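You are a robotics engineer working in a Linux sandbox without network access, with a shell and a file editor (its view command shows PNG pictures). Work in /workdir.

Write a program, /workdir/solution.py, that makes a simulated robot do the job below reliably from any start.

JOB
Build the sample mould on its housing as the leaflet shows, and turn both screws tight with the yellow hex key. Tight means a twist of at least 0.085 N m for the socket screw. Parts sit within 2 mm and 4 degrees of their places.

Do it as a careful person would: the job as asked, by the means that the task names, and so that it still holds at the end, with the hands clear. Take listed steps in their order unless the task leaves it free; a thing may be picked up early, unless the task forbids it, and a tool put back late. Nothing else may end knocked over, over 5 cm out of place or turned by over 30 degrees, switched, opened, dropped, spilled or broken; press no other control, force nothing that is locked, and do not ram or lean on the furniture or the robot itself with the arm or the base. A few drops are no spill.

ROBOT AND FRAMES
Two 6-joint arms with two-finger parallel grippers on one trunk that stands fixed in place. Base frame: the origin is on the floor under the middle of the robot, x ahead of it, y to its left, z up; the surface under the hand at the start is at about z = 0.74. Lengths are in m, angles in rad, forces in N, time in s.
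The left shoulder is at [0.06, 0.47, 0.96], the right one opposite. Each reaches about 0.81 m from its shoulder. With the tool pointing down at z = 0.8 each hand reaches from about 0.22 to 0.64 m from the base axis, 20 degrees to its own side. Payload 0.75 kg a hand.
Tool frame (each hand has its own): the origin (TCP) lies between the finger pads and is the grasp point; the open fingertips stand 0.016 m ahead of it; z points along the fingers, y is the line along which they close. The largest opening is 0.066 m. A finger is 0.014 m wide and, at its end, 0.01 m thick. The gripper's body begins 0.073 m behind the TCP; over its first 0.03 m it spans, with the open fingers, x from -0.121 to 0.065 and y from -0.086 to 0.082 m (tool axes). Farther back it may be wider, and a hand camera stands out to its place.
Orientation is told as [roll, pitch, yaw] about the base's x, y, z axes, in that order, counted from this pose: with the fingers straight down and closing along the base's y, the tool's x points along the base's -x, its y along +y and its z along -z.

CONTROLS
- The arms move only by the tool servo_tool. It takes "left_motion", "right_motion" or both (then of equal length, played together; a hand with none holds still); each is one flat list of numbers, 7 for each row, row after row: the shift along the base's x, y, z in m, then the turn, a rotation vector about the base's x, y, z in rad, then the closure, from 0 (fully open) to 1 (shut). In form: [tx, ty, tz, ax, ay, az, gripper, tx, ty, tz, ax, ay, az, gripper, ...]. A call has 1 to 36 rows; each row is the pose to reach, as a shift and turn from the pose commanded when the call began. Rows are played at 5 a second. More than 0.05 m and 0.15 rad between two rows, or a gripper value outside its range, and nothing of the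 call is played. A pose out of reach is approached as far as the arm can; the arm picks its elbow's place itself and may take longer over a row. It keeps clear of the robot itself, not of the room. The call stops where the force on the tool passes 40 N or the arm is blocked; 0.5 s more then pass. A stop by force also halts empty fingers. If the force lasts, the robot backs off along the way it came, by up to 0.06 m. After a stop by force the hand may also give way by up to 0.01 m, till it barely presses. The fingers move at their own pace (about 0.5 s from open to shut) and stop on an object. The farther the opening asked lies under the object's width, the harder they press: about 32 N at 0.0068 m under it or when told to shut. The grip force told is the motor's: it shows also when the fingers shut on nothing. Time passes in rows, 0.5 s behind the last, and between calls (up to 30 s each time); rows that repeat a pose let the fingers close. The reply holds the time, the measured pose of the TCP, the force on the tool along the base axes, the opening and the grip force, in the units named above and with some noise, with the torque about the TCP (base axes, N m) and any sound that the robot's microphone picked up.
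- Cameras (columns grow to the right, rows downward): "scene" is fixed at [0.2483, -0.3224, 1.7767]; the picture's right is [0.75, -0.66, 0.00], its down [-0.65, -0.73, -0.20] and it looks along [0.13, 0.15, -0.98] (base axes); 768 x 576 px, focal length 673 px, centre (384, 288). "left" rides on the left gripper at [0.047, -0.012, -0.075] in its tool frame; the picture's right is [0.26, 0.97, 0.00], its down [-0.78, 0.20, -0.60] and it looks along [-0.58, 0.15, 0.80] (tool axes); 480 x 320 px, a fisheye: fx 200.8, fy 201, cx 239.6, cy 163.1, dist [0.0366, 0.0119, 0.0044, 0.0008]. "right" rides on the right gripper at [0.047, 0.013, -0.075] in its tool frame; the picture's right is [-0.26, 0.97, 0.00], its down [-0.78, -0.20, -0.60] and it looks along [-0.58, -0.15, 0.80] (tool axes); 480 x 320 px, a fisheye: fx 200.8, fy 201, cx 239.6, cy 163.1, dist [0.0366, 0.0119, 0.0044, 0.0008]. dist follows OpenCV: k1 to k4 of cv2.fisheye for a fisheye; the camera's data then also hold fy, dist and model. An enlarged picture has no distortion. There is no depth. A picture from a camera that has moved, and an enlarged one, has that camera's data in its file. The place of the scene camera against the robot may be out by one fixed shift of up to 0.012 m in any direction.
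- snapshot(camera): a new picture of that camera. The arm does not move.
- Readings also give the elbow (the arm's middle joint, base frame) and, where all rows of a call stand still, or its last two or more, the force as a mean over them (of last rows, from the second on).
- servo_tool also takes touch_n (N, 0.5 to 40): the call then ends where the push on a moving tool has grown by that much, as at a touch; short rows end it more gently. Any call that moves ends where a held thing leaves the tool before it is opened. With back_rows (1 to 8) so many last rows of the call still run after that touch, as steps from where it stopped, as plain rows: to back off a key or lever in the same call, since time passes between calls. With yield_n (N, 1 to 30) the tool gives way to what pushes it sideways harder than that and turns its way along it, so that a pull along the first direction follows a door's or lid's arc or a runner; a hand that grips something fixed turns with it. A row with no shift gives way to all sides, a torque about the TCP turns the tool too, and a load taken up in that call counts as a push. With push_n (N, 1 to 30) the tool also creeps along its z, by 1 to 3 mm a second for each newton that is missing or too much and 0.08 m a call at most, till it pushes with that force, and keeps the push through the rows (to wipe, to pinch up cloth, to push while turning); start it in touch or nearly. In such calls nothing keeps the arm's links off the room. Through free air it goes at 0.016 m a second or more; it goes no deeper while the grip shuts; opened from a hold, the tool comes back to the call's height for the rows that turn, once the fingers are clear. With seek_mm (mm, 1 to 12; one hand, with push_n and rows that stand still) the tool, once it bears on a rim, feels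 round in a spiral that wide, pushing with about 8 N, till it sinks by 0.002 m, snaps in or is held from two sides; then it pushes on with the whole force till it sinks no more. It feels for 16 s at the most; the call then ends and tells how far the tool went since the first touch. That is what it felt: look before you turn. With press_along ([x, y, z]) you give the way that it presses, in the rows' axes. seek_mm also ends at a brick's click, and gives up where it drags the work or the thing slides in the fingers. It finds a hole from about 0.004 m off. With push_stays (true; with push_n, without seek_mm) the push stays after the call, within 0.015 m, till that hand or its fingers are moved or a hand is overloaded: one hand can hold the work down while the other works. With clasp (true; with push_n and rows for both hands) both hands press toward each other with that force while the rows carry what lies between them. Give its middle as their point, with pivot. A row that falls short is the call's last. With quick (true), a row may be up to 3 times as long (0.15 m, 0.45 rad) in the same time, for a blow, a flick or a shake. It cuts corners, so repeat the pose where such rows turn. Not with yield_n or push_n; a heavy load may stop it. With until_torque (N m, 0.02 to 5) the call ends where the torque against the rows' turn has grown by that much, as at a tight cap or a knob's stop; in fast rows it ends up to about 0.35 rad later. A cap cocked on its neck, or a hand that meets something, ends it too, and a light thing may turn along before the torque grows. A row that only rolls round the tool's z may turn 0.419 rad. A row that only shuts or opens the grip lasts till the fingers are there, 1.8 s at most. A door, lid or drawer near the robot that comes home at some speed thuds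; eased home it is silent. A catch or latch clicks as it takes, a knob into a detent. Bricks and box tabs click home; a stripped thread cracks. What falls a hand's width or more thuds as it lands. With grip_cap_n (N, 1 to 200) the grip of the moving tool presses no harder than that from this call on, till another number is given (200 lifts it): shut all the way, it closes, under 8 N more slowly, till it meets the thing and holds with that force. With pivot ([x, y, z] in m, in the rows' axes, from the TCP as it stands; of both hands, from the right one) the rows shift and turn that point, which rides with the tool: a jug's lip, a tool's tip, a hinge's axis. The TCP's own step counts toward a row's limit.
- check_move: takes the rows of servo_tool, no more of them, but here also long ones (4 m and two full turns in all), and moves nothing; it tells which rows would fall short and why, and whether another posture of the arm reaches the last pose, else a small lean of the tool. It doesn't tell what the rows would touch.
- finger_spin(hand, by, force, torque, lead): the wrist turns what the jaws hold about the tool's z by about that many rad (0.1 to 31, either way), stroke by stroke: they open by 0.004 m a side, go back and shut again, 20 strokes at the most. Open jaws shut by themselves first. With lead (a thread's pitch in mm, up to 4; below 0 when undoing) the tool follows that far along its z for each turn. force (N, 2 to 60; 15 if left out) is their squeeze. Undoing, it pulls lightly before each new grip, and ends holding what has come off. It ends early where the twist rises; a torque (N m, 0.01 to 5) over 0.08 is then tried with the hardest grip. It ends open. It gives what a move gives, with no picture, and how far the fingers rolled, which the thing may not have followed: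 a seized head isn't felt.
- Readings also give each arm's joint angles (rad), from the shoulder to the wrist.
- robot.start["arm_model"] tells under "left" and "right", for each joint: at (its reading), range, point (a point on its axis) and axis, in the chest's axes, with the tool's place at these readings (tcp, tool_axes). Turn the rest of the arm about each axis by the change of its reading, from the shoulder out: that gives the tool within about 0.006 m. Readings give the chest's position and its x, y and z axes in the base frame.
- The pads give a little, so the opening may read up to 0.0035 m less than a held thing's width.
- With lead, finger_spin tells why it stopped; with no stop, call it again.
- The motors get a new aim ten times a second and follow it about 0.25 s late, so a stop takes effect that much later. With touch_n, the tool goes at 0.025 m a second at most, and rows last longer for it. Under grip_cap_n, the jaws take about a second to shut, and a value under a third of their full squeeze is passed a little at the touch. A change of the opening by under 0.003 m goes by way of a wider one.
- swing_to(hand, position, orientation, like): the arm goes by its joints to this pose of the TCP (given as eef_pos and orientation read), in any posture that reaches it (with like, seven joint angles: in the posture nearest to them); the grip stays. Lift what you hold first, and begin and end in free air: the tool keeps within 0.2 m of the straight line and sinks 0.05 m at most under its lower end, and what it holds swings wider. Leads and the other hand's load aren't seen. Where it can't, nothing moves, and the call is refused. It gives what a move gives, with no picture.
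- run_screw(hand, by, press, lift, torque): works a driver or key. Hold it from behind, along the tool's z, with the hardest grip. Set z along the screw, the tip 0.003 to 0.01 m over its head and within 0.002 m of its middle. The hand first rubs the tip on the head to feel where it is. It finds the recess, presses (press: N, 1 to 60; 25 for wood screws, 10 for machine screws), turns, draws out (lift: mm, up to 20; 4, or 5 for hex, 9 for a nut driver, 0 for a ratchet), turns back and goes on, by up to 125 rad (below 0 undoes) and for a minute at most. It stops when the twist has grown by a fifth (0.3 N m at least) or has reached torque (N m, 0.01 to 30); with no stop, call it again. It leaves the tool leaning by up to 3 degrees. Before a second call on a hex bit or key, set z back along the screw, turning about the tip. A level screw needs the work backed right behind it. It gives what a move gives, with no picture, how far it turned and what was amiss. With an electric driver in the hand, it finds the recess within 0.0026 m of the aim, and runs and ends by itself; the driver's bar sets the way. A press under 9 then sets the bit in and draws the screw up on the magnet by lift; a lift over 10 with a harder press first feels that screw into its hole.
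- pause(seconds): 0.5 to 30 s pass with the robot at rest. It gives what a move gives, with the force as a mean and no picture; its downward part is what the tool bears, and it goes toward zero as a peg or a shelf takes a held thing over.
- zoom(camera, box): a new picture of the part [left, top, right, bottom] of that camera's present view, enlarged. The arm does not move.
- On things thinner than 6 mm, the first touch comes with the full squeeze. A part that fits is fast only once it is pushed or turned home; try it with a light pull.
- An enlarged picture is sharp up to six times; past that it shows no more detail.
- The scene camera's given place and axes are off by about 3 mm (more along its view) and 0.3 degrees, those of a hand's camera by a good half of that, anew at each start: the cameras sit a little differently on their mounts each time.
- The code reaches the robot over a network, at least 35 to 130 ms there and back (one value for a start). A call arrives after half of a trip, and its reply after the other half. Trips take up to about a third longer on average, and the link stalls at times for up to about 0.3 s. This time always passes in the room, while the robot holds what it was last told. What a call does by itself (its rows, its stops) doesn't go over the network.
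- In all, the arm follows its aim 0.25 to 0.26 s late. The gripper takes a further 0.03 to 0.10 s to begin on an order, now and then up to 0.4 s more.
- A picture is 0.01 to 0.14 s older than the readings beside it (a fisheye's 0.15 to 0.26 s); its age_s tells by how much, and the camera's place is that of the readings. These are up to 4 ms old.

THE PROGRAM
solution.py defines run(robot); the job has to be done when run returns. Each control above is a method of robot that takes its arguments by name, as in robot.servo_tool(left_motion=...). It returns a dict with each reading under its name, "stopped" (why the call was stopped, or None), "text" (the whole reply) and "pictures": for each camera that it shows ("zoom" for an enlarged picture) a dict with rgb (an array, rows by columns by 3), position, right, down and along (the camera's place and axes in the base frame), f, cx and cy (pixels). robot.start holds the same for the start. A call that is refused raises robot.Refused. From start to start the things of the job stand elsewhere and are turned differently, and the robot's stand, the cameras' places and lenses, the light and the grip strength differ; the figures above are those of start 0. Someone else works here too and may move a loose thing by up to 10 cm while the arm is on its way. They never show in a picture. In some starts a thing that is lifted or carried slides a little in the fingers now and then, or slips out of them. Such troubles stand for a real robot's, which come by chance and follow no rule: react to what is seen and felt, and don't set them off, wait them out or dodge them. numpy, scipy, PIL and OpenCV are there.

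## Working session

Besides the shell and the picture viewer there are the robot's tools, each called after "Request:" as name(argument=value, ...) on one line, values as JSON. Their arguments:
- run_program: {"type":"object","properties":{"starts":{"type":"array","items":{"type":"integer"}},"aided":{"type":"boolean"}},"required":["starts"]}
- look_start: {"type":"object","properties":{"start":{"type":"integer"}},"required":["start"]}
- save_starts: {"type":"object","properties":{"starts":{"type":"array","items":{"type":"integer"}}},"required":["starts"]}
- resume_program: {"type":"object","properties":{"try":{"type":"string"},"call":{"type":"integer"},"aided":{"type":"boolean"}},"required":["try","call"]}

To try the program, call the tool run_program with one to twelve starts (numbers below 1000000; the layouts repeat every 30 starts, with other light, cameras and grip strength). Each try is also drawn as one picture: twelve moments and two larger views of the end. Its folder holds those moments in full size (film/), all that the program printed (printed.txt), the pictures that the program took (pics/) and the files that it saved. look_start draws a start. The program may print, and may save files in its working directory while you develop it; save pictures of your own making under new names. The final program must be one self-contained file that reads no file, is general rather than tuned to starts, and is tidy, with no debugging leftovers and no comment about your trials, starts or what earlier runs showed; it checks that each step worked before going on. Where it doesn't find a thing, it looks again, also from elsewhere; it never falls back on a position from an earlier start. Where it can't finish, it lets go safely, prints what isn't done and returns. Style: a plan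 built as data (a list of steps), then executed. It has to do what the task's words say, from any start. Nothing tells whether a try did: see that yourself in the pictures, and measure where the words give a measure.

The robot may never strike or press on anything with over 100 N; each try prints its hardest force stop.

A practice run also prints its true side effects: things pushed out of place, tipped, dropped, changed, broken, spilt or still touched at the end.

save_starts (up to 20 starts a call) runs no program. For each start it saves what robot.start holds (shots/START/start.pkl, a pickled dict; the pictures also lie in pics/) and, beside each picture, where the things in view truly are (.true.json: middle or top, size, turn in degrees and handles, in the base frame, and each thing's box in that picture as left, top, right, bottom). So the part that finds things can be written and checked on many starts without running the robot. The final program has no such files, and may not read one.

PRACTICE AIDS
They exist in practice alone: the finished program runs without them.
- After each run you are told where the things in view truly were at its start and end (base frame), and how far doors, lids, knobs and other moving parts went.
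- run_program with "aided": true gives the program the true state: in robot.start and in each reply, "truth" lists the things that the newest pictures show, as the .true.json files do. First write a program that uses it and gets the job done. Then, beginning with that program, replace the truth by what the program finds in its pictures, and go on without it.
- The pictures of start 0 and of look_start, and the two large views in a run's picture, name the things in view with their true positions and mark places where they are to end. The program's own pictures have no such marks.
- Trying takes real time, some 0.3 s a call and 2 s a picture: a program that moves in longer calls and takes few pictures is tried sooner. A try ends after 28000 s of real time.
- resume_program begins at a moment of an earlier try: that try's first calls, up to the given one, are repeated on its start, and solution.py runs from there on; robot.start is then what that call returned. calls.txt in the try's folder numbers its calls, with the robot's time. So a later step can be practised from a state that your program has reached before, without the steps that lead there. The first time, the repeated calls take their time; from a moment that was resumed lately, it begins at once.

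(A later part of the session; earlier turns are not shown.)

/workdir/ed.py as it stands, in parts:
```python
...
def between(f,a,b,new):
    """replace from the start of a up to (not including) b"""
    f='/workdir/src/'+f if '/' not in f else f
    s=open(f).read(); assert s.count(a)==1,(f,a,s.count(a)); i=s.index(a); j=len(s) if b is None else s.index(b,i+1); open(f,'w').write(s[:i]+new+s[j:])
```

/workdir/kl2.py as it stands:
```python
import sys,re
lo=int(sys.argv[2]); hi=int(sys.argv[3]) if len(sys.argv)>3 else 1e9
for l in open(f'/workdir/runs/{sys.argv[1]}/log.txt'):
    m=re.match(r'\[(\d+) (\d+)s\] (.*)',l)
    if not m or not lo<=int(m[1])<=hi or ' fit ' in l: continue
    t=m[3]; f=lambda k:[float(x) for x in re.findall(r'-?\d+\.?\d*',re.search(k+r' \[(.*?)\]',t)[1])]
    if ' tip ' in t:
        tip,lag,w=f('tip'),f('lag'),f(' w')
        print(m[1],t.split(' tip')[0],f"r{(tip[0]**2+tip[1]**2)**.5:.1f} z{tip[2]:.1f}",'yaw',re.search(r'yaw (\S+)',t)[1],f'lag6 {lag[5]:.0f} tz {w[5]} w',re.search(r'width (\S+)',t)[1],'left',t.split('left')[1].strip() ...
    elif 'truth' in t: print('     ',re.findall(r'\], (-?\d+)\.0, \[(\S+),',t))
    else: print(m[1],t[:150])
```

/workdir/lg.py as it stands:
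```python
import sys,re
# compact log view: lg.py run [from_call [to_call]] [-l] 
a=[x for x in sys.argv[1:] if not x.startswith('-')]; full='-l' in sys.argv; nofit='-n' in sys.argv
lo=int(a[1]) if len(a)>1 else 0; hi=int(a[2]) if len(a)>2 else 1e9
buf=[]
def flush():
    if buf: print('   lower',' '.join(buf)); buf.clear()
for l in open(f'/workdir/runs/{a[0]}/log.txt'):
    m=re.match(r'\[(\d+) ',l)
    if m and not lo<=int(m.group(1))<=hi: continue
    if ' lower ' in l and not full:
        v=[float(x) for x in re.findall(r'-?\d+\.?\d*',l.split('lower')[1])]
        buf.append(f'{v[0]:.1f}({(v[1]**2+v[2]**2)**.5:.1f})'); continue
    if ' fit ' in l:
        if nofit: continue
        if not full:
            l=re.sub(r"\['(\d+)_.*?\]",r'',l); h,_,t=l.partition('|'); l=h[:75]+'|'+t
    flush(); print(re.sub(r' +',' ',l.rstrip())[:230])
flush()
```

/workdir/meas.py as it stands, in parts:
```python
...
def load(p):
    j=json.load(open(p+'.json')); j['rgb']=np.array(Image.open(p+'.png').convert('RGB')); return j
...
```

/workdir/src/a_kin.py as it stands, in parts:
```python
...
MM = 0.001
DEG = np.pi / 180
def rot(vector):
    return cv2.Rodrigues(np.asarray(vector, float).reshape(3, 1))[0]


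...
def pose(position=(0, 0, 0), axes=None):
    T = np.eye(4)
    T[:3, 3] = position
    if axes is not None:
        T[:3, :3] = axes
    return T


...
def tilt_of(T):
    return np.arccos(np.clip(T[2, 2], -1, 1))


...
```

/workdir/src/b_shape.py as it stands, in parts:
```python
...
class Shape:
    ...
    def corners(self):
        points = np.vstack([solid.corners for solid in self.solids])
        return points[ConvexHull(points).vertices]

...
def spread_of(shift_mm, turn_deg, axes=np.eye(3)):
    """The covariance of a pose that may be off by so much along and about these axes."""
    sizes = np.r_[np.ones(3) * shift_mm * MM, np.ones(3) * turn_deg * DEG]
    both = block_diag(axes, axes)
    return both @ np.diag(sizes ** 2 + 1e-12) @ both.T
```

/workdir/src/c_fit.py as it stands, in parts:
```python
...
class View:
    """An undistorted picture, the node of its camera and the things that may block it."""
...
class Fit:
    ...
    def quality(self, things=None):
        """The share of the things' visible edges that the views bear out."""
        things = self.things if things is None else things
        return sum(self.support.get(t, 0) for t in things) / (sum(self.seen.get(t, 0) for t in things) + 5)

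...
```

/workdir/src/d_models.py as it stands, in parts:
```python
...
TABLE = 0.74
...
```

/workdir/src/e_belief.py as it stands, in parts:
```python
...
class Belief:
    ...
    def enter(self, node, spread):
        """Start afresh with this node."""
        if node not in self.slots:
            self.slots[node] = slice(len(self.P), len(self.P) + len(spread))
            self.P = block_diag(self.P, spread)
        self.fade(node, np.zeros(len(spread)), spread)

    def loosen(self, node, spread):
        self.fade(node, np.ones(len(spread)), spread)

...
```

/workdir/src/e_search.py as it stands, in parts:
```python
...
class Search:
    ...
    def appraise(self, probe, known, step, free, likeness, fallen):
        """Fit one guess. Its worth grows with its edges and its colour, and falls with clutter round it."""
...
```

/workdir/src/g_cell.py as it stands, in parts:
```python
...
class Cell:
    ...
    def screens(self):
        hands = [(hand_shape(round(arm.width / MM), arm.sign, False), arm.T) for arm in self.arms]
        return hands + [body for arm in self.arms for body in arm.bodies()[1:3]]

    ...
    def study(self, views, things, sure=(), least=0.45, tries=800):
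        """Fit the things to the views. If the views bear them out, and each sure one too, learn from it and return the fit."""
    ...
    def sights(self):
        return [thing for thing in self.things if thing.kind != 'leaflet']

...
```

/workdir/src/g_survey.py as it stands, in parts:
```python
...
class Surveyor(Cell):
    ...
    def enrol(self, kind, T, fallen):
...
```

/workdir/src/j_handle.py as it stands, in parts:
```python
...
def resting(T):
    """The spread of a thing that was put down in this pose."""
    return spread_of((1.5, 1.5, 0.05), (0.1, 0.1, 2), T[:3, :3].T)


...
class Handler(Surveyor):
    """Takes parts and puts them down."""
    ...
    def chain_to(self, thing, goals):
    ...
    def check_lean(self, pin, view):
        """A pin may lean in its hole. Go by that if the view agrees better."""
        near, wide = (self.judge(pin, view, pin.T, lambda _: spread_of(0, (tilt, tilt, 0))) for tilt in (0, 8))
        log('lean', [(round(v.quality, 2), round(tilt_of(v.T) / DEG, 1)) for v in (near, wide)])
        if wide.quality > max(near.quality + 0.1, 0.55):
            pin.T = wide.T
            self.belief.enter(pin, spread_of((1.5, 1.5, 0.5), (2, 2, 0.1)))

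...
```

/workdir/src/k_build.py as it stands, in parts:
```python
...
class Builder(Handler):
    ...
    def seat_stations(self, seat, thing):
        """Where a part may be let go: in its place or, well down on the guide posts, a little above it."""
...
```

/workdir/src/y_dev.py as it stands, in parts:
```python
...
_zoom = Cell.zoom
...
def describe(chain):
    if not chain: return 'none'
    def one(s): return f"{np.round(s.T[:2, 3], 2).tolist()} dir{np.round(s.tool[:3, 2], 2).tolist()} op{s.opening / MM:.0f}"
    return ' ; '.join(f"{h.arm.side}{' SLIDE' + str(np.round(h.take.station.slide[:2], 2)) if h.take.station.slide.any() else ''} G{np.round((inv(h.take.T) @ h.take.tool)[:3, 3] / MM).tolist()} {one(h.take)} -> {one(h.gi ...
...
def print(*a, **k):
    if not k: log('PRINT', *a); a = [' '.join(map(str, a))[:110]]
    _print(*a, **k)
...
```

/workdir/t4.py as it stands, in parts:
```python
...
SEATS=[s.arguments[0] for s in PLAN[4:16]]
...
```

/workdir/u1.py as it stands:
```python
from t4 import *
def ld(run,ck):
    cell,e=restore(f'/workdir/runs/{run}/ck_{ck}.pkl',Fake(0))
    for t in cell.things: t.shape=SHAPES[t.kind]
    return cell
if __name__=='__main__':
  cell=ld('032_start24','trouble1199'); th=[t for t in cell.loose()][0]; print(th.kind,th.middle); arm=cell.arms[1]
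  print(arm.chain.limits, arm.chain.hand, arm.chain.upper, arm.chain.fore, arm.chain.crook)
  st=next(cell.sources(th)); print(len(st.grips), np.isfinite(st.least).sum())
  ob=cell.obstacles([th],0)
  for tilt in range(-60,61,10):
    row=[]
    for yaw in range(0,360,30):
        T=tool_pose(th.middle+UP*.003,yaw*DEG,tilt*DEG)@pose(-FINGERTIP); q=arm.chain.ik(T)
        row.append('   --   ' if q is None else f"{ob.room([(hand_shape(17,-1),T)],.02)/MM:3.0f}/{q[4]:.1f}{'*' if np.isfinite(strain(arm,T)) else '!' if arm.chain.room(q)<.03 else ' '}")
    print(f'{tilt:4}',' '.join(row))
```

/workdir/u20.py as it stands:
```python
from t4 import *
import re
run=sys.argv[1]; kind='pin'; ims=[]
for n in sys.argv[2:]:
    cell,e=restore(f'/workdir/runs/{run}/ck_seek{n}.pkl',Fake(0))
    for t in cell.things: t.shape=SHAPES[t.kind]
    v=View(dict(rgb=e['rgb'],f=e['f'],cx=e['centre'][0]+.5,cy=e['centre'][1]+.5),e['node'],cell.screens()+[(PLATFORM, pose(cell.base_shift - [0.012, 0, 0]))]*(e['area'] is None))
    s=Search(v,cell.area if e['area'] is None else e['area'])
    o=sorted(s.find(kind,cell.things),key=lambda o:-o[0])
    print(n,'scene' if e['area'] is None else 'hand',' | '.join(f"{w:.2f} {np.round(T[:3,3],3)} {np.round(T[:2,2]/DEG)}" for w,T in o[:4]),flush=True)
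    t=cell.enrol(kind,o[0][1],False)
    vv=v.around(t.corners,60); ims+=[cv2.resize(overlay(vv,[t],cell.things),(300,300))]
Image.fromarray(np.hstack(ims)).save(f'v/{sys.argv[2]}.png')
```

View /workdir/v/a.png

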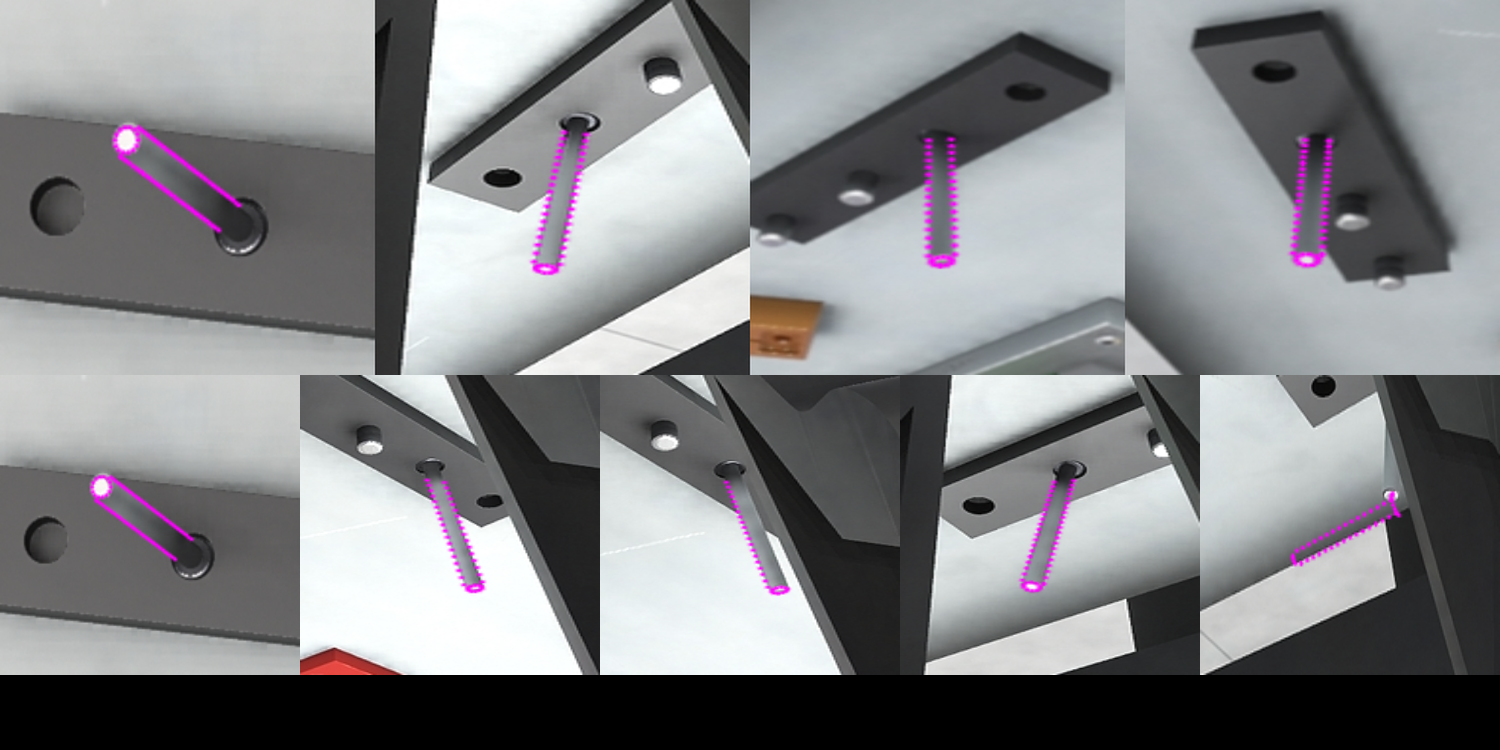

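```bash
cd /workdir; cat > p7.py <<'E'
from ed import *
F='e_search.py'
between(F,"    def appraise(self","        if fallen:\n            spread = askew",'''    def appraise(self, probe, known, step, free, likeness, fallen, berthed):
        """Fit one guess. Its worth grows with its edges and its colour, and falls with clutter round it."""
        tipped, slack = tilt_of(probe.T) > 0.05, 1 if berthed and probe.kind == 'pin' else step / MM
        turn = 0.1 + 4 * tipped, 0.1 + 4 * tipped, min(step / probe.shape.radius / DEG, 12)
        spread = spread_of((slack, slack, 0.1 + tipped), turn, probe.T[:3, :3].T)
''')
between(F,"                    worth = self.appraise(","                if len(tried) >= min",'''                    unclaimed = counted if doubt > 0 and not fallen else free
                    worth = self.appraise(probe, known, step, unclaimed, likeness, fallen, doubt < 0)
                    sunk = max(TABLE - 5 * MM - probe.corners[:, 2].min(), 0) * fallen
                    odd = 0.2 * (kind == 'pin' and doubt >= 0 and tilt_of(T) < 0.4)
                    options.append((worth - doubt - odd - (0.02 if fallen else 0.06) * tilt_of(T) - sunk / 0.03, probe.T))
''')
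E
python3 p7.py; export OMP_NUM_THREADS=1;  python3 u20.py 035_start55 309 345 392 439 > /tmp/a.txt 2>&1 & python3 u20.py 035_start55 503 550 612; wait; cat /tmp/a.txt
cat > u21.py <<'E'
from u1 import *
run='035_start55'
_c=[int(l.split()[0]) for l in open(f'runs/{run}/calls.txt') if 'zoom' in l or 'snapshot' in l]; _p=sorted(int(f.split('_')[0]) for f in os.listdir(f'runs/{run}/pics') if f.endswith('png') and f[:4]!='000_'); PIC=dict(zip(_c,_p))
def view(cell,n,node):
    j=json.load(open(f'runs/{run}/pics/{PIC[int(n)]:03d}_zoom.json')); j['rgb']=np.array(Image.open(f'runs/{run}/pics/{PIC[int(n)]:03d}_zoom.png'))
    return View(j,node,cell.screens())
Handler.check_lean.__globals__['log']=lambda *a: print(*a) if a[0] in('lean',) else None
for at,lean in (((0.283,-0.023,0.744),0),((0.282,-0.037,0.744),0),((0.281,-0.037,0.744),-11)):
    cell=ld(run,'trouble445'); arm=cell.arms[1]; v=view(cell,445,arm.camera)
    pin=cell.enrol('pin',pose(at,rot([lean*DEG,0,0])),False); cell.belief.enter(pin,spread_of((1.5,1.5,.5),(2,2,.1)))
    cell.belief.loosen(pin,resting(pin.T)); cell.check_lean(pin,v); f=cell.study([v],cell.sights(),[pin]); print(at,lean,f and round(f.quality([pin]),2),pin.T[:3,3],pin.T[:2,2]/DEG)
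seat=SEATS[2]; c=cell.chain_to(pin,cell.seat_stations(seat,pin)); print(describe(c),c[0].cost)
E
python3 u21.py; cat s6.py | head -30
```

```text
503 hand 1.10 [ 0.281 -0.038  0.745] [ 1. 11.] | 0.99 [ 0.281 -0.038  0.746] [-2.  5.] | 0.92 [0.338 0.065 0.744] [-28. -50.] | 0.91 [0.337 0.063 0.745] [-28. -50.]
550 hand 0.93 [ 0.281 -0.038  0.745] [ 2. 11.] | 0.88 [ 0.281 -0.038  0.746] [0. 9.] | 0.72 [ 0.293 -0.015  0.745] [25. 52.] | 0.69 [ 0.289 -0.021  0.745] [26. 51.]
612 hand 1.12 [ 0.28  -0.038  0.744] [ 2. 12.] | 0.58 [ 0.263 -0.021  0.745] [-43.  38.] | 0.43 [ 0.18  -0.001  0.745] [12. 56.] | 0.43 [0.194 0.014 0.745] [-13.  55.]
309 scene 0.75 [ 0.281 -0.038  0.744] [ 2. 12.] | 0.68 [ 0.248 -0.328  0.74 ] [ 0. -0.] | 0.67 [ 0.278 -0.037  0.744] [-0.  0.] | 0.52 [ 0.28  -0.038  0.744] [-8. -7.]
345 hand 1.08 [ 0.28  -0.038  0.744] [ 2. 11.] | 0.80 [ 0.28  -0.038  0.744] [10. -2.] | 0.76 [0.232 0.045 0.745] [ 29. -50.] | 0.74 [0.231 0.045 0.745] [ 28. -50.]
392 hand 0.99 [ 0.28  -0.039  0.744] [ 3. 11.] | 0.98 [ 0.279 -0.038  0.743] [4. 9.] | 0.92 [ 0.338 -0.113  0.745] [-35.  45.] | 0.90 [ 0.339 -0.113  0.745] [-35.  45.]
439 hand 1.06 [ 0.28  -0.039  0.744] [ 2. 11.] | 1.05 [ 0.28  -0.038  0.743] [ 1. 10.] | 0.89 [ 0.279 -0.038  0.744] [-0.  0.] | 0.46 [ 0.28  -0.002  0.744] [12. -6.]
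lean [(np.float64(0.82), np.float64(7.6)), (np.float64(0.35), np.float64(26.7))]
(0.283, -0.023, 0.744) 0 None [ 0.283 -0.023  0.744] [0. 0.]
lean [(np.float64(0.42), np.float64(2.9)), (np.float64(0.5), np.float64(13.3))]
(0.282, -0.037, 0.744) 0 None [ 0.282 -0.037  0.744] [0. 0.]
lean [(np.float64(0.86), np.float64(12.0)), (np.float64(0.85), np.float64(11.9))]
(0.281, -0.037, 0.744) -11 0.85 [ 0.2799 -0.038   0.7439] [ 1.9555 11.8901]
right G[1.0, 0.0, 63.0] [0.28, -0.04] dir[0.01, -0.04, -1.0] op20 -> [0.45, -0.19] dir[0.0, 0.17, -0.98] op13 6.713984646528564
from t4 import *
run=sys.argv[1]; kind=sys.argv[2]; ims=[]
for n in sys.argv[3:]:
    cell,e=restore(f'/workdir/runs/{run}/ck_seek{n}.pkl',Fake(0))
    for t in cell.things: t.shape=SHAPES[t.kind]
    v=View(dict(rgb=e['rgb'],f=e['f'],cx=e['centre'][0]+.5,cy=e['centre'][1]+.5),e['node'],cell.screens())
    s=Search(v,cell.area if e['area'] is None else e['area']); t0=time.process_time()
    o=sorted(s.find(kind,cell.things,True),key=lambda o:-o[0])
    print(n,cell.missing(),f'cpu {time.process_time()-t0:.1f}')
    for w,T in o[:5]: print('  ',round(w,2),np.round(carry(T,SHAPES[kind].middle),3),'normal',np.round(T[:3,2],2),'x',np.round(T[:3,0],2),'low',round((carry(T,SHAPES[kind].corners)[:,2].min()-TABLE)/MM,1))
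    if o:
        t=Thing(kind,o[0][1]); vv=v.around(t.corners,60); im=overlay(vv,[t],cell.things); ims.append(cv2.resize(im,(500,int(500*im.shape[0]/im.shape[1]))))
h=max(i.shape[0] for i in ims); Image.fromarray(np.hstack([np.pad(i,((0,h-i.shape[0]),(0,0),(0,0))) for i in ims])).save('v/a.png')
```

```bash
cd /workdir; python3 kl2.py 035_start44 1200 2169 2>/dev/null | grep -v "^ *[0-9]* fit\|lifted\|turned\|measured" | cut -c1-170 | head -120; echo; python3 lg.py 035_start57 90 175 | cut -c1-250 | grep -v lower | head -30
```

```text
1209   gauge 4.45 -> 4.5 31.1 60.4
1221   gauge 4.21 -> 4.25 17.4 45.9
1233   gauge 3.96 -> 4.0 28.5 58.7
1245   gauge 3.7 -> 3.75 22.1 46.8
1260   gauge 3.46 -> 3.5 54.8 75.0
1274   gauge 3.2 -> 3.25 57.9 78.7
1286   gauge 2.96 -> 3.0 50.8 68.1
1298   gauge 2.71 -> 2.75 45.9 63.5
1310   gauge 2.45 -> 2.25 37.0 64.0
1323   gauge 1.95 -> 2.0 66.7 86.5
1337   gauge 1.71 -> 1.75 42.6 68.0
1350   gauge 1.45 -> 1.5 61.0 86.0
1363   gauge 1.21 -> 1.0 41.4 66.6
1376   gauge 0.71 -> 1.0 49.7 76.3
1388   gauge 0.71 -> 0.75 44.0 73.5
1398   gauge 0.45 -> 0.5 20.4 44.5
1398 free 0.0 r1.8 z8.0 yaw -286.1 lag6 -4 tz 0.21 w 0.015 left 180
1403   gauge 0.5 -> 0.5 48.2 78.1
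1403 PRINT Trouble tighten the first screw the key has slid in the fingers
1403 CHECKPOINT trouble1403 1403
1407   room 0.0
1412   room 0.0
1412   lower 48.3 [-1.24 -1.16 -0.01 -0.18  0.17 -0.23] [ 0.2 -0.1 -1.7] 0
1413   lower 48.1 [-0.86 -1.06 -0.   -0.18  0.13 -0.19] [3.8 0.1 2.6] 1
1414   lower 47.0 [ 0.01 -0.55  0.   -0.12  0.04  0.01] [2.4 0.8 3.5] 0
1415   lower 45.5 [ 0.15 -0.35  0.   -0.12 -0.07  0.03] [-14.1  -4.2   1.3] 0
1416   lower 43.5 [-0.49 -0.12 -0.   -0.01 -0.04  0.34] [-14.2  -4.3   1.2] 0
1417   lower 42.1 [-0.61 -0.12 -0.   -0.01  0.03  0.43] [-2.1 -0.7  3.1] 0
1419   lower 33.2 [ 0.87 -0.11  0.   -0.    0.04  0.31] [1.4 1.3 4.3] 0
1420   lower 24.5 [ 0.96 -0.16  0.01  0.07 -0.15  0.15] [3.  1.4 2.9] 0
1421   lower 15.4 [ 1.21 -0.02  0.01  0.08 -0.15  0.2 ] [3.  1.7 3.1] 0
1422   lower 8.4 [ 1.02  0.01  0.01  0.08 -0.15  0.11] [3.2 1.  4.5] 0
1423   lower 8.0 [ 0.62  0.33  0.    0.19 -0.04  0.28] [-8.4 -2.4  1.5] 0
1424   lower 7.6 [ 0.38 -0.07  0.    0.19  0.04  0.31] [-12.   -4.7   2.2] 0
1425   lower 6.3 [-0.06 -0.26 -0.    0.19 -0.04  0.28] [-11.9  -3.4   2. ] 0
1426   lower 5.9 [-0.4  -0.16 -0.    0.19  0.03  0.43] [-9.8 -2.   3.9] 0
1427   lower 4.9 [-0.53 -0.03 -0.    0.31 -0.15  0.23] [-14.1  -4.1   4.1] 0
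1428   lower 4.8 [-0.59 -0.02 -0.    0.31 -0.23  0.2 ] [-13.7  -4.1   6.2] 1
1429   lower 5.0 [-1.01  0.22 -0.01  0.54 -0.27  0.24] [-17.7  -5.    9.5] 2
1430   lower 5.0 [-0.97  0.22 -0.01  0.54 -0.35  0.32] [-16.1  -4.9   9.9] 3
1431   lower 4.9 [-1.02  0.34 -0.01  0.65 -0.43  0.4 ] [-18.1  -4.9   9.4] 4
1433 grip right 32.0 -> 31.8 [-0.1   0.2   0.39 -0.06  0.08 -0.08]
1475 grip right 7.0 -> 15.1 [ 0.3   0.32  0.31  0.    0.08 -0.03]
1488   gauge 0.32 -> 0.25 16.4 65.0
1495   gauge 0.25 -> 0.25 39.7 62.6
1507   gauge -0.0 -> 0.25 33.0 76.2
1507 free 0.0 r1.5 z9.4 yaw -101.1 lag6 5 tz -0.23 w 0.0151 left 90
1512   gauge 0.25 -> 0.25 38.4 70.6
1520   gauge -0.0 -> 0.25 25.4 70.3
1520 free 0.0 r1.8 z8.9 yaw -100.4 lag6 1 tz -0.23 w 0.0151 left 90
1525   gauge 0.24 -> 0.0 34.0 73.8
1530 stopped r2.4 z-2.8 yaw -44.8 lag6 0 tz -0.03 w 0.0152 left 0
1531 pushed 0.22 r1.2 z-2.6 yaw -51.7 lag6 -32 tz 0.77 w 0.0156 left 0
1536   gauge -0.01 -> 0.25 20.7 60.4
1536 free 0.55 r3.2 z8.9 yaw -47.7 lag6 0 tz 0.02 w 0.015 left 90
1536 CHECKPOINT 16 1536
1536 ##### tighten the second screw cpu=421
1543   gauge 5.83 -> 5.75 34.3 70.0
1550   gauge 5.74 -> 5.75 65.0 85.3
1562   gauge 5.51 -> 5.5 31.8 65.3
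1576   gauge 5.26 -> 5.5 48.0 71.3
1586   gauge 5.26 -> 5.25 38.5 64.6
1598   gauge 5.01 -> 4.75 46.9 69.0
1609   gauge 4.51 -> 4.75 52.6 75.3
1622   gauge 4.51 -> 4.5 31.0 65.2
1633   gauge 4.26 -> 4.25 49.7 76.3
1644   gauge 4.01 -> 4.0 60.2 79.5
1661   gauge 3.76 -> 4.0 31.3 66.1
1671 PRINT Trouble tighten the second screw the screw is out of reach
1671 CHECKPOINT trouble1671 1671
1678   room 0.0
1686   room 0.0
1686   lower 48.1 [-1.6   0.69 -0.01  0.01  0.27 -0.33] [-5.5  2.2 -3.3] 0
1687   lower 48.1 [-1.31  0.48 -0.01  0.01  0.27 -0.33] [ 3.  -1.2  3.4] 0
1688   lower 47.9 [-0.95  0.37 -0.01  0.02  0.19 -0.41] [ 3.  -1.5  3.9] 1
1689   lower 44.6 [ 0.35  0.49  0.   -0.15 -0.21 -0.29] [-13.3   4.2   0.9] 0
1690   lower 43.0 [ 0.53  0.    0.   -0.25 -0.26 -0.32] [-12.8   2.7   1.1] 0
1692   lower 34.4 [ 0.26 -0.01  0.   -0.13 -0.29  0.06] [ 2.9 -2.8  3.8] 0
1693   lower 25.5 [ 0.39 -0.11  0.   -0.11 -0.1  -0.01] [ 3.8 -3.2  4.3] 0
1694   lower 16.9 [ 0.31 -0.13  0.   -0.2  -0.33  0.11] [ 3.8 -2.   4.4] 0
1695   lower 7.9 [ 0.8  -0.34  0.01 -0.17 -0.22 -0.03] [ 3.7 -1.7  4.5] 0
1696   lower 7.2 [-0.28  0.06 -0.   -0.18 -0.22 -0.03] [-14.9   4.5   1. ] 0
1697   lower 6.6 [-0.3   0.06 -0.   -0.18 -0.26 -0.07] [-13.6   3.7   2.5] 0
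1698   lower 4.8 [ 0.41 -0.13  0.   -0.23 -0.44  0.01] [-12.2   3.3   2.6] 0
1699   lower 4.7 [ 0.31 -0.04  0.   -0.17 -0.44  0.01] [-10.    2.4   3.2] 1
1700   lower 4.6 [-0.46  0.07 -0.   -0.23 -0.4   0.05] [-13.1   3.1   7.3] 2
1701   lower 4.4 [-0.95  0.07 -0.01 -0.24 -0.4   0.05] [-15.8   2.7   9. ] 3
1702   lower 4.5 [-0.85 -0.03 -0.   -0.24 -0.4   0.05] [-15.6   4.9  10.5] 4
1704 grip right 32.0 -> 32.5 [-0.2   0.11  0.51  0.12  0.04  0.04]
1748 grip right 7.0 -> 15.0 [ 0.2  0.1  0.2 -0.   0.   0. ]
1761   gauge 3.76 -> 3.5 60.1 82.4
1767   gauge 3.5 -> 3.5 53.3 75.0
1783   gauge 3.26 -> 3.25 39.4 62.7
1797   gauge 3.01 -> 3.25 30.4 46.6
1822   gauge 3.01 -> 3.0 54.0 71.4
1836   gauge 2.76 -> 2.75 28.9 54.2
1848   gauge 2.51 -> 2.5 45.1 63.2
1863   gauge 2.26 -> 2.5 47.5 65.0
1876   gauge 2.26 -> 2.25 44.8 65.9
1889   gauge 2.01 -> 2.0 48.7 69.8
1902   gauge 1.77 -> 1.75 45.0 67.0
1915   gauge 1.52 -> 1.5 38.0 58.2
1927   gauge 1.26 -> 1.25 27.7 53.6
1940   gauge 1.01 -> 1.25 30.9 53.8
1954   gauge 1.01 -> 1.0 32.3 45.1
1964   gauge 0.77 -> 0.5 10.3 36.3
1972   gauge 0.26 -> 0.25 26.4 49.4
1972 free 0.0 r0.5 z3.4 yaw -276.1 lag6 1 tz -0.16 w 0.0149 left 90
1977   gauge 0.25 -> 0.5 20.9 47.7
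1988   gauge 0.26 -> 0.25 39.4 69.8
1988 free 0.0 r1.5 z9.4 yaw -276.3 lag6 -6 tz 0.18 w 0.0149 left 90
1993   gauge 0.25 -> 0.0 26.8 49.1
2009 PRINT Trouble tighten the second screw the screw is out of reach
2009 CHECKPOINT trouble2009 2009
2016   room 0.0
2023   room 0.0
2023   lower 48.4 [ 0.46 -0.99  0.    0.26 -0.16  0.06] [ 3.8  2.2 -1.4] 0
2024   lower 47.8 [-1.06 -0.91 -0.    0.03  0.12  0.07] [-9.3 -2.8  1.1] 0
2025   lower 47.5 [-0.93 -0.22 -0.   -0.09  0.16  0.21] [4.5 2.6 3.1] 1
2026   lower 46.1 [-0.62  1.4  -0.01  0.03  0.12  0.37] [-6.9 -0.8  3.6] 0

[93 170s] fit Q=0.91 cpu=0.3 ejector:0.91/507 | ejector[8.3, -1.5, 0.0, -0.0, 0.0, -0.9] left[1.5, 0.4, -0.7, -0.2, 0.1, 0.2]
[93 170s] chain ejector plate cpu=1.3 left G[-16.0, -0.0, 20.0] [0.55, 0.07] dir[0.48, -0.14, -0.87] op64 -> [0.45, -0.0] dir[-0.0, -0.5, -0.87] op64 ; right G[-16.0, 0.0, 20.0] [0.45, -0.0] dir[0.0, 0.5, -0.87] op64 -> [0.55, -0.
[97 176s] fit Q=0.91 cpu=0.3 ejector:0.91/501 |
[97 176s] fit Q=0.91 cpu=0.2 ejector:0.91/501 |
[97 176s] fit Q=0.93 cpu=0.2 ejector:0.93/416 |
[97 176s] reconsider ejector plate [(240, np.float64(0.91), 0), (240, np.float64(0.91), 0), (203, np.float64(0.93), 180)]
[97 176s] fit Q=0.91 cpu=0.1 ejector:0.91/501 |
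[102 180s] fit Q=0.91 cpu=0.2 ejector:0.91/512 |
[106 185s] grip left 41.0 -> 49.6 [ 0.34 0.01 0.3 -0.04 -0.27 -0.03]
[111 188s] fit Q=0.91 cpu=0.2 ejector:0.91/499 |
[111 188s] fit Q=0.91 cpu=0.3 ejector:0.91/498 |
[111 188s] fit Q=0.91 cpu=0.1 ejector:0.91/499 |
[114 194s] fit Q=0.91 cpu=0.2 ejector:0.91/515 |
[114 194s] fit Q=0.91 cpu=0.3 ejector:0.91/515 |
[114 194s] fit Q=0.84 cpu=0.4 housing:0.79/136 pin rac:0.28/47 ejector:0.9| left[0.3, -0.3, -1.6, -0.2, 0.2, -0.4]
[120 199s] fit Q=0.90 cpu=0.2 ejector:0.90/512 |
[120 199s] fit Q=0.90 cpu=0.3 ejector:0.90/512 |
[120 199s] fit Q=0.89 cpu=0.3 housing:0.77/62 ejector:0.90/512 bush:0.57/2|
[124 205s] grip left 64.0 -> 63.6 [ 0.04 0.04 -0.01 -0.11 -0. 0.01]
[129 208s] fit Q=0.91 cpu=0.3 housing:0.24/9 pin rac:0.21/3 ejector:0.92/5| left[1.1, -0.1, 1.4, -0.1, -0.3, -0.0]
[129 208s] chain ejector plate cpu=0.2 right G[-16.0, 0.0, 20.0] [0.45, -0.0] dir[0.0, 0.5, -0.87] op64 -> [0.55, -0.15] dir[0.0, 0.5, -0.86] op57
[137 229s] fit Q=0.06 cpu=0.3 ejector:0.06/506 | ejector[-0.4, -0.6, -0.0, -0.0, -0.1, -1.8] right[-0.7, -1.0, -1.2, 0.0, -0.4, -0.2]
[137 229s] fit Q=0.12 cpu=0.3 ejector:0.12/499 | ejector[-4.4, -1.1, -5.6, -1.6, -7.1, -2.4]
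[137 229s] fit Q=0.22 cpu=0.2 ejector:0.22/416 | ejector[2.4, 12.8, -1.6, -5.3, 1.3, -4.4] right[0.1, -3.4, -0.1, 0.1, -0.0, 0.0]
[137 229s] reconsider ejector plate [(-194, np.float64(0.06), 0), (-159, np.float64(0.12), 7), (-100, np.float64(0.22), 169)]
[137 229s] fit Q=0.12 cpu=0.3 pin rac:0.77/28 ejector:0.04/512 spring:0.52| ejector[1.0, -0.3, -0.0, -0.0, 0.0, -0.8] right[0.1, -0.7, 1.8, 0.0, 0.2, 0.0]
[137 229s] PRINT Trouble mount the ejector plate the ejector plate is not where it was
[137 229s] CHECKPOINT trouble137 137
[156 239s] CHECKPOINT seek156 156
[156 239s] seek ejector plate False [1.11 1.11 1.11] (array([ 0.431, -0.094, 0.74 ]), 86, 0)
```

```bash
cd /workdir; python3 kl2.py 035_start44 1640 1672 | cut -c1-150; python3 kl2.py 035_start44 1985 2010| cut -c1-150; grep -n "tighten\|Trouble" runs/035_start{56,57,84,53,49,48,97}/log.txt | cut -c1-130; cat src/a_kin.py | sed -n 60,155p
```

```text
1644   gauge 4.01 -> 4.0 60.2 79.5
1644 measured [0. 0. 0.] r1.4 z4.5 yaw -10.2 lag6 -6 tz 0.0 w 0.0148 left 1440
1654 turned r0.2 z-0.7 yaw -94.9 lag6 -9 tz 0.18 w 0.0148 left 1355
1656 lifted r1.0 z5.7 yaw -90.9 lag6 9 tz 0.14 w 0.0148 left 1355
1661   gauge 3.76 -> 4.0 31.3 66.1
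1661 measured [0. 0. 0.] r3.0 z13.3 yaw -10.1 lag6 1 tz -0.11 w 0.0148 left 1440
1669 turned r0.2 z0.9 yaw -94.7 lag6 -14 tz 0.17 w 0.0148 left 1355
1671 lifted r0.9 z5.8 yaw -90.7 lag6 -0 tz 0.12 w 0.0148 left 1355
1671 PRINT Trouble tighten the second screw the screw is out of reach
1671 CHECKPOINT trouble1671 1671
1985 lifted r1.0 z6.8 yaw -276.3 lag6 5 tz 0.16 w 0.0149 left 95
1988   gauge 0.26 -> 0.25 39.4 69.8
1988 free 0.0 r1.5 z9.4 yaw -276.3 lag6 -6 tz 0.18 w 0.0149 left 90
1993   gauge 0.25 -> 0.0 26.8 49.1
1993 measured [0. 0. 0.] r1.7 z4.7 yaw -195.0 lag6 -3 tz 0.15 w 0.0149 left 0
2009 PRINT Trouble tighten the second screw the screw is out of reach
2009 CHECKPOINT trouble2009 2009
runs/035_start56/log.txt:575:[962 1102s] ##### tighten the first screw cpu=223
runs/035_start56/log.txt:649:[1103 1377s] ##### tighten the second screw cpu=275
runs/035_start56/log.txt:674:[1149 1473s] PRINT Trouble tighten the second screw the key has slid in the fingers
runs/035_start56/log.txt:731:[1264 1613s] PRINT Trouble tighten the second screw the key has slid in the fingers
runs/035_start57/log.txt:94:[137 229s] PRINT Trouble mount the ejector plate the ejector plate is not where it was
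runs/035_start57/log.txt:718:[1177 1382s] ##### tighten the first screw cpu=277
runs/035_start57/log.txt:761:[1268 1522s] PRINT Trouble tighten the first screw the key has slid in the fingers
runs/035_start57/log.txt:900:[1513 1879s] ##### tighten the second screw cpu=385
runs/035_start84/log.txt:564:[958 1202s] ##### tighten the first screw cpu=242
runs/035_start84/log.txt:638:[1103 1494s] ##### tighten the second screw cpu=295
runs/035_start84/log.txt:708:[1220 1781s] PRINT Trouble tighten the second screw the key has slid in the fingers
runs/035_start53/log.txt:535:[848 1103s] PRINT Trouble set the sprue bush in the bush has left the right hand
runs/035_start53/log.txt:538:[849 1104s] PRINT Trouble set the sprue bush in the right hand was stopped: stopped (right hand): the
runs/035_start53/log.txt:642:[1044 1339s] ##### tighten the first screw cpu=306
runs/035_start53/log.txt:706:[1170 1590s] PRINT Trouble tighten the first screw the key has slid in the fingers
runs/035_start53/log.txt:768:[1282 1724s] ##### tighten the second screw cpu=377
runs/035_start49/log.txt:330:[561 708s] PRINT Trouble mount the core plate the core plate has left the right hand
runs/035_start49/log.txt:389:[665 819s] PRINT Trouble set the core insert in the insert has left the right hand
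runs/035_start49/log.txt:403:[707 878s] PRINT Trouble set the core insert in the insert has left the right hand
runs/035_start49/log.txt:406:[708 879s] PRINT Trouble set the core insert in the right hand was stopped: stopped (right hand): the
runs/035_start49/log.txt:613:[1039 1266s] ##### tighten the first screw cpu=263
runs/035_start49/log.txt:681:[1171 1524s] ##### tighten the second screw cpu=294
runs/035_start49/log.txt:734:[1267 1749s] PRINT Trouble tighten the second screw the key has slid in the fingers
runs/035_start48/log.txt:180:[295 391s] PRINT Trouble mount the retainer plate the retainer plate is not where it was
runs/035_start48/log.txt:303:[525 642s] PRINT Trouble mount the second return spring the spring has left the right hand
runs/035_start48/log.txt:526:[943 1098s] PRINT Trouble set the sprue bush in the right hand missed the bush
runs/035_start48/log.txt:691:[1231 1474s] ##### tighten the first screw cpu=339
runs/035_start48/log.txt:777:[1387 1776s] ##### tighten the second screw cpu=399
runs/035_start97/log.txt:496:[776 978s] PRINT Trouble set the sprue bush in no grip leads the bush to its place
runs/035_start97/log.txt:523:[830 1100s] PRINT Trouble set the sprue bush in the bush is not where it was
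runs/035_start97/log.txt:643:[1050 1404s] ##### tighten the first screw cpu=427
runs/035_start97/log.txt:716:[1196 1691s] ##### tighten the second screw cpu=480


def gap(A, B):
    """The shift and the turn that lead from A to B, as one vector of six."""
    return np.r_[B[:3, 3] - A[:3, 3], rotvec(B[:3, :3] @ A[:3, :3].T)]


def nudged(T, step):
    return pose(T[:3, 3] + step[:3], rot(step[3:]) @ T[:3, :3])


def norm(v):
    return float(np.linalg.norm(v))


def unit(v):
    return np.asarray(v, float) / max(norm(v), 1e-12)


def wrap(angle, period=2 * np.pi):
    return (angle + period / 2) % period - period / 2


def yaw_of(T):
    return np.arctan2(T[1, 0], T[0, 0])


def tilt_of(T):
    return np.arccos(np.clip(T[2, 2], -1, 1))


def heading(angle):
    return np.array([np.cos(angle), np.sin(angle), 0.0])


# ---------------------------------------------------------------- kinematics

class Chain:
    """Forward and inverse kinematics of one arm, built from the robot's arm model."""

    REAL = [0, 1, 3, 4, 5, 6]

    def __init__(self, model, chest):
        points = np.array(model['point'])[self.REAL] + chest
        self.limits = np.array(model['range'])[self.REAL]
        self.sign = np.sign(model['axis'][0][2])
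        self.shoulder = points[1]
        self.upper = norm(points[2] - points[1])
        self.fore = norm(points[4] - points[2])
        self.hand = norm(np.array(model['tcp']) + chest - points[4])
        arm = points[2] - points[1]
        outward = heading(self.sign * model['at'][0])
        self.crook = np.arctan2(arm @ outward, arm[2]) - model['at'][1]

    def frames(self, q):
        """The tool's pose and, for each joint, a point on its axis and the axis."""
        R1 = rot(UP * self.sign * q[0])
        side = R1[:, 1]
        elbow = self.shoulder + self.upper * (rot(side * (q[1] + self.crook)) @ UP)
        R3 = R1 @ rot([0, q[1] + q[2], 0])
        wrist = elbow + self.fore * R3[:, 2]
        R4 = R3 @ rot([0, 0, self.sign * q[3]])
        R5 = R4 @ rot([0, q[4], 0])
        R6 = R5 @ rot([0, 0, self.sign * q[5]])
        points = np.array([self.shoulder, self.shoulder, elbow, wrist, wrist, wrist])
        axes = np.array([UP * self.sign, side, side, self.sign * R3[:, 2], R4[:, 1], self.sign * R5[:, 2]])
        return pose(wrist + self.hand * R6[:, 2], R6), points, axes

    def fk(self, q):
        return self.frames(q)[0]

    def jacobian(self, q, point=(0, 0, 0)):
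        T, points, axes = self.frames(q)
        return np.vstack([np.cross(axes, carry(T, point) - points).T, axes.T])

    def postures(self, poses):
        """Joint angles with the elbow up and the wrist unflipped, for any array of poses; NaN beyond reach."""
        d = np.moveaxis(poses[..., :3, 3] - self.hand * poses[..., :3, 2] - self.shoulder, -1, 0)
        cosine = ((d ** 2).sum(0) - self.upper ** 2 - self.fore ** 2) / (2 * self.upper * self.fore)
        bend = np.arccos(np.where(np.abs(cosine) < 1, cosine, np.nan))
        swing = np.arctan2(d[1], d[0])
        lean = np.arctan2(np.hypot(d[0], d[1]), d[2]) - np.arctan2(
            self.fore * np.sin(bend), self.upper + self.fore * cosine)
        x, y, z = np.moveaxis(poses[..., :3, :3], (-2, -1), (0, 1))
        x, y = np.cos(swing) * x + np.sin(swing) * y, np.cos(swing) * y - np.sin(swing) * x
        x, z = np.cos(lean + bend) * x - np.sin(lean + bend) * z, np.sin(lean + bend) * x + np.cos(lean + bend) * z
        return np.stack([self.sign * swing, lean - self.crook, bend + self.crook, self.sign * np.arctan2(y[2], x[2]),
                         np.arccos(np.clip(z[2], -1, 1)), self.sign * np.arctan2(z[1], -z[0])], -1)

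    def ik(self, T):
        q = self.postures(T)
        return None if np.isnan(q).any() else q

    def room(self, q):
        """How far the nearest joint is from its end."""
        return np.minimum(q - self.limits[:, 0], self.limits[:, 1] - q).min(-1)
```

```bash
cd /workdir && ls src && wc -l src/* && cat mk.sh && cat u21.py && grep -n "log(\|self.state(" src/[a-w]_*.py
```

```text
a_kin.py
b_shape.py
c_fit.py
d_models.py
d_things.py
e_belief.py
e_search.py
f_arm.py
g_cell.py
g_survey.py
h_grips.py
j_handle.py
k_build.py
m_screws.py
w_plan.py
y_dev.py
   155 src/a_kin.py
   192 src/b_shape.py
   265 src/c_fit.py
   135 src/d_models.py
    41 src/d_things.py
    51 src/e_belief.py
   260 src/e_search.py
   231 src/f_arm.py
   290 src/g_cell.py
   156 src/g_survey.py
   226 src/h_grips.py
   398 src/j_handle.py
   254 src/k_build.py
   277 src/m_screws.py
    52 src/w_plan.py
   153 src/y_dev.py
  3136 total
#!/bin/bash
cd /workdir; cat src/[a-w]_*.py src/y_dev.py "$@" > solution.py; python3 -m py_compile solution.py && wc -l solution.py
from u1 import *
run='035_start55'
_c=[int(l.split()[0]) for l in open(f'runs/{run}/calls.txt') if 'zoom' in l or 'snapshot' in l]; _p=sorted(int(f.split('_')[0]) for f in os.listdir(f'runs/{run}/pics') if f.endswith('png') and f[:4]!='000_'); PIC=dict(zip(_c,_p))
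def view(cell,n,node):
    j=json.load(open(f'runs/{run}/pics/{PIC[int(n)]:03d}_zoom.json')); j['rgb']=np.array(Image.open(f'runs/{run}/pics/{PIC[int(n)]:03d}_zoom.png'))
    return View(j,node,cell.screens())
Handler.check_lean.__globals__['log']=lambda *a: print(*a) if a[0] in('lean',) else None
for at,lean in (((0.283,-0.023,0.744),0),((0.282,-0.037,0.744),0),((0.281,-0.037,0.744),-11)):
    cell=ld(run,'trouble445'); arm=cell.arms[1]; v=view(cell,445,arm.camera)
    pin=cell.enrol('pin',pose(at,rot([lean*DEG,0,0])),False); cell.belief.enter(pin,spread_of((1.5,1.5,.5),(2,2,.1)))
    cell.belief.loosen(pin,resting(pin.T)); cell.check_lean(pin,v); f=cell.study([v],cell.sights(),[pin]); print(at,lean,f and round(f.quality([pin]),2),pin.T[:3,3],pin.T[:2,2]/DEG)
seat=SEATS[2]; c=cell.chain_to(pin,cell.seat_stations(seat,pin)); print(describe(c),c[0].cost)
src/e_search.py:105:        red, green, blue = np.moveaxis(np.log((self.coarse.smooth + 10) / (table + 10)), -1, 0)
src/g_survey.py:71:        log('seek', kind, fallen, np.round(sorted([o[0] for o in options])[::-1][:3], 2), None if best[1] is None else (np.round(best[1][:3, 3], 3), round(yaw_of(best[1]) / DEG), round(tilt_of(best[1]) / DEG)))
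src/j_handle.py:222:        log('lean', [(round(v.quality, 2), round(tilt_of(v.T) / DEG, 1)) for v in (near, wide)])
src/j_handle.py:235:        log('reconsider', thing.kind, [(round(v.score), round(v.quality, 2), round(tilt_of(v.T) / DEG)) for v in (near, wide, flipped)])
src/j_handle.py:252:            log('SLID', thing.kind, mmdeg(gap(thing.T, slid)), near.quality(), wide.quality())
src/k_build.py:150:        log('seated', seat.kind, mmdeg(step))
src/k_build.py:196:        log('  room', round(room / MM, 1))
src/k_build.py:208:            log('  lower', round(height, 1), mmdeg(arm.miss(self.aim(height), point)), arm.wrench[:3], stalls)
src/k_build.py:236:            log(' STUCK', self.height)
src/m_screws.py:91:        log('  gauge', round(expected, 2), '->', GAUGE_MARKS[best], round(supports[best], 1), round(supports[best] - np.median(supports), 1))
src/m_screws.py:132:            self.state('turned')
src/m_screws.py:135:        self.state('stopped')
src/m_screws.py:140:        self.state('pushed', np.median(self.idle))
src/m_screws.py:150:            self.state('lifted')
src/m_screws.py:189:            self.state('measured', self.aside)
src/m_screws.py:194:                self.state('free', twist)
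```

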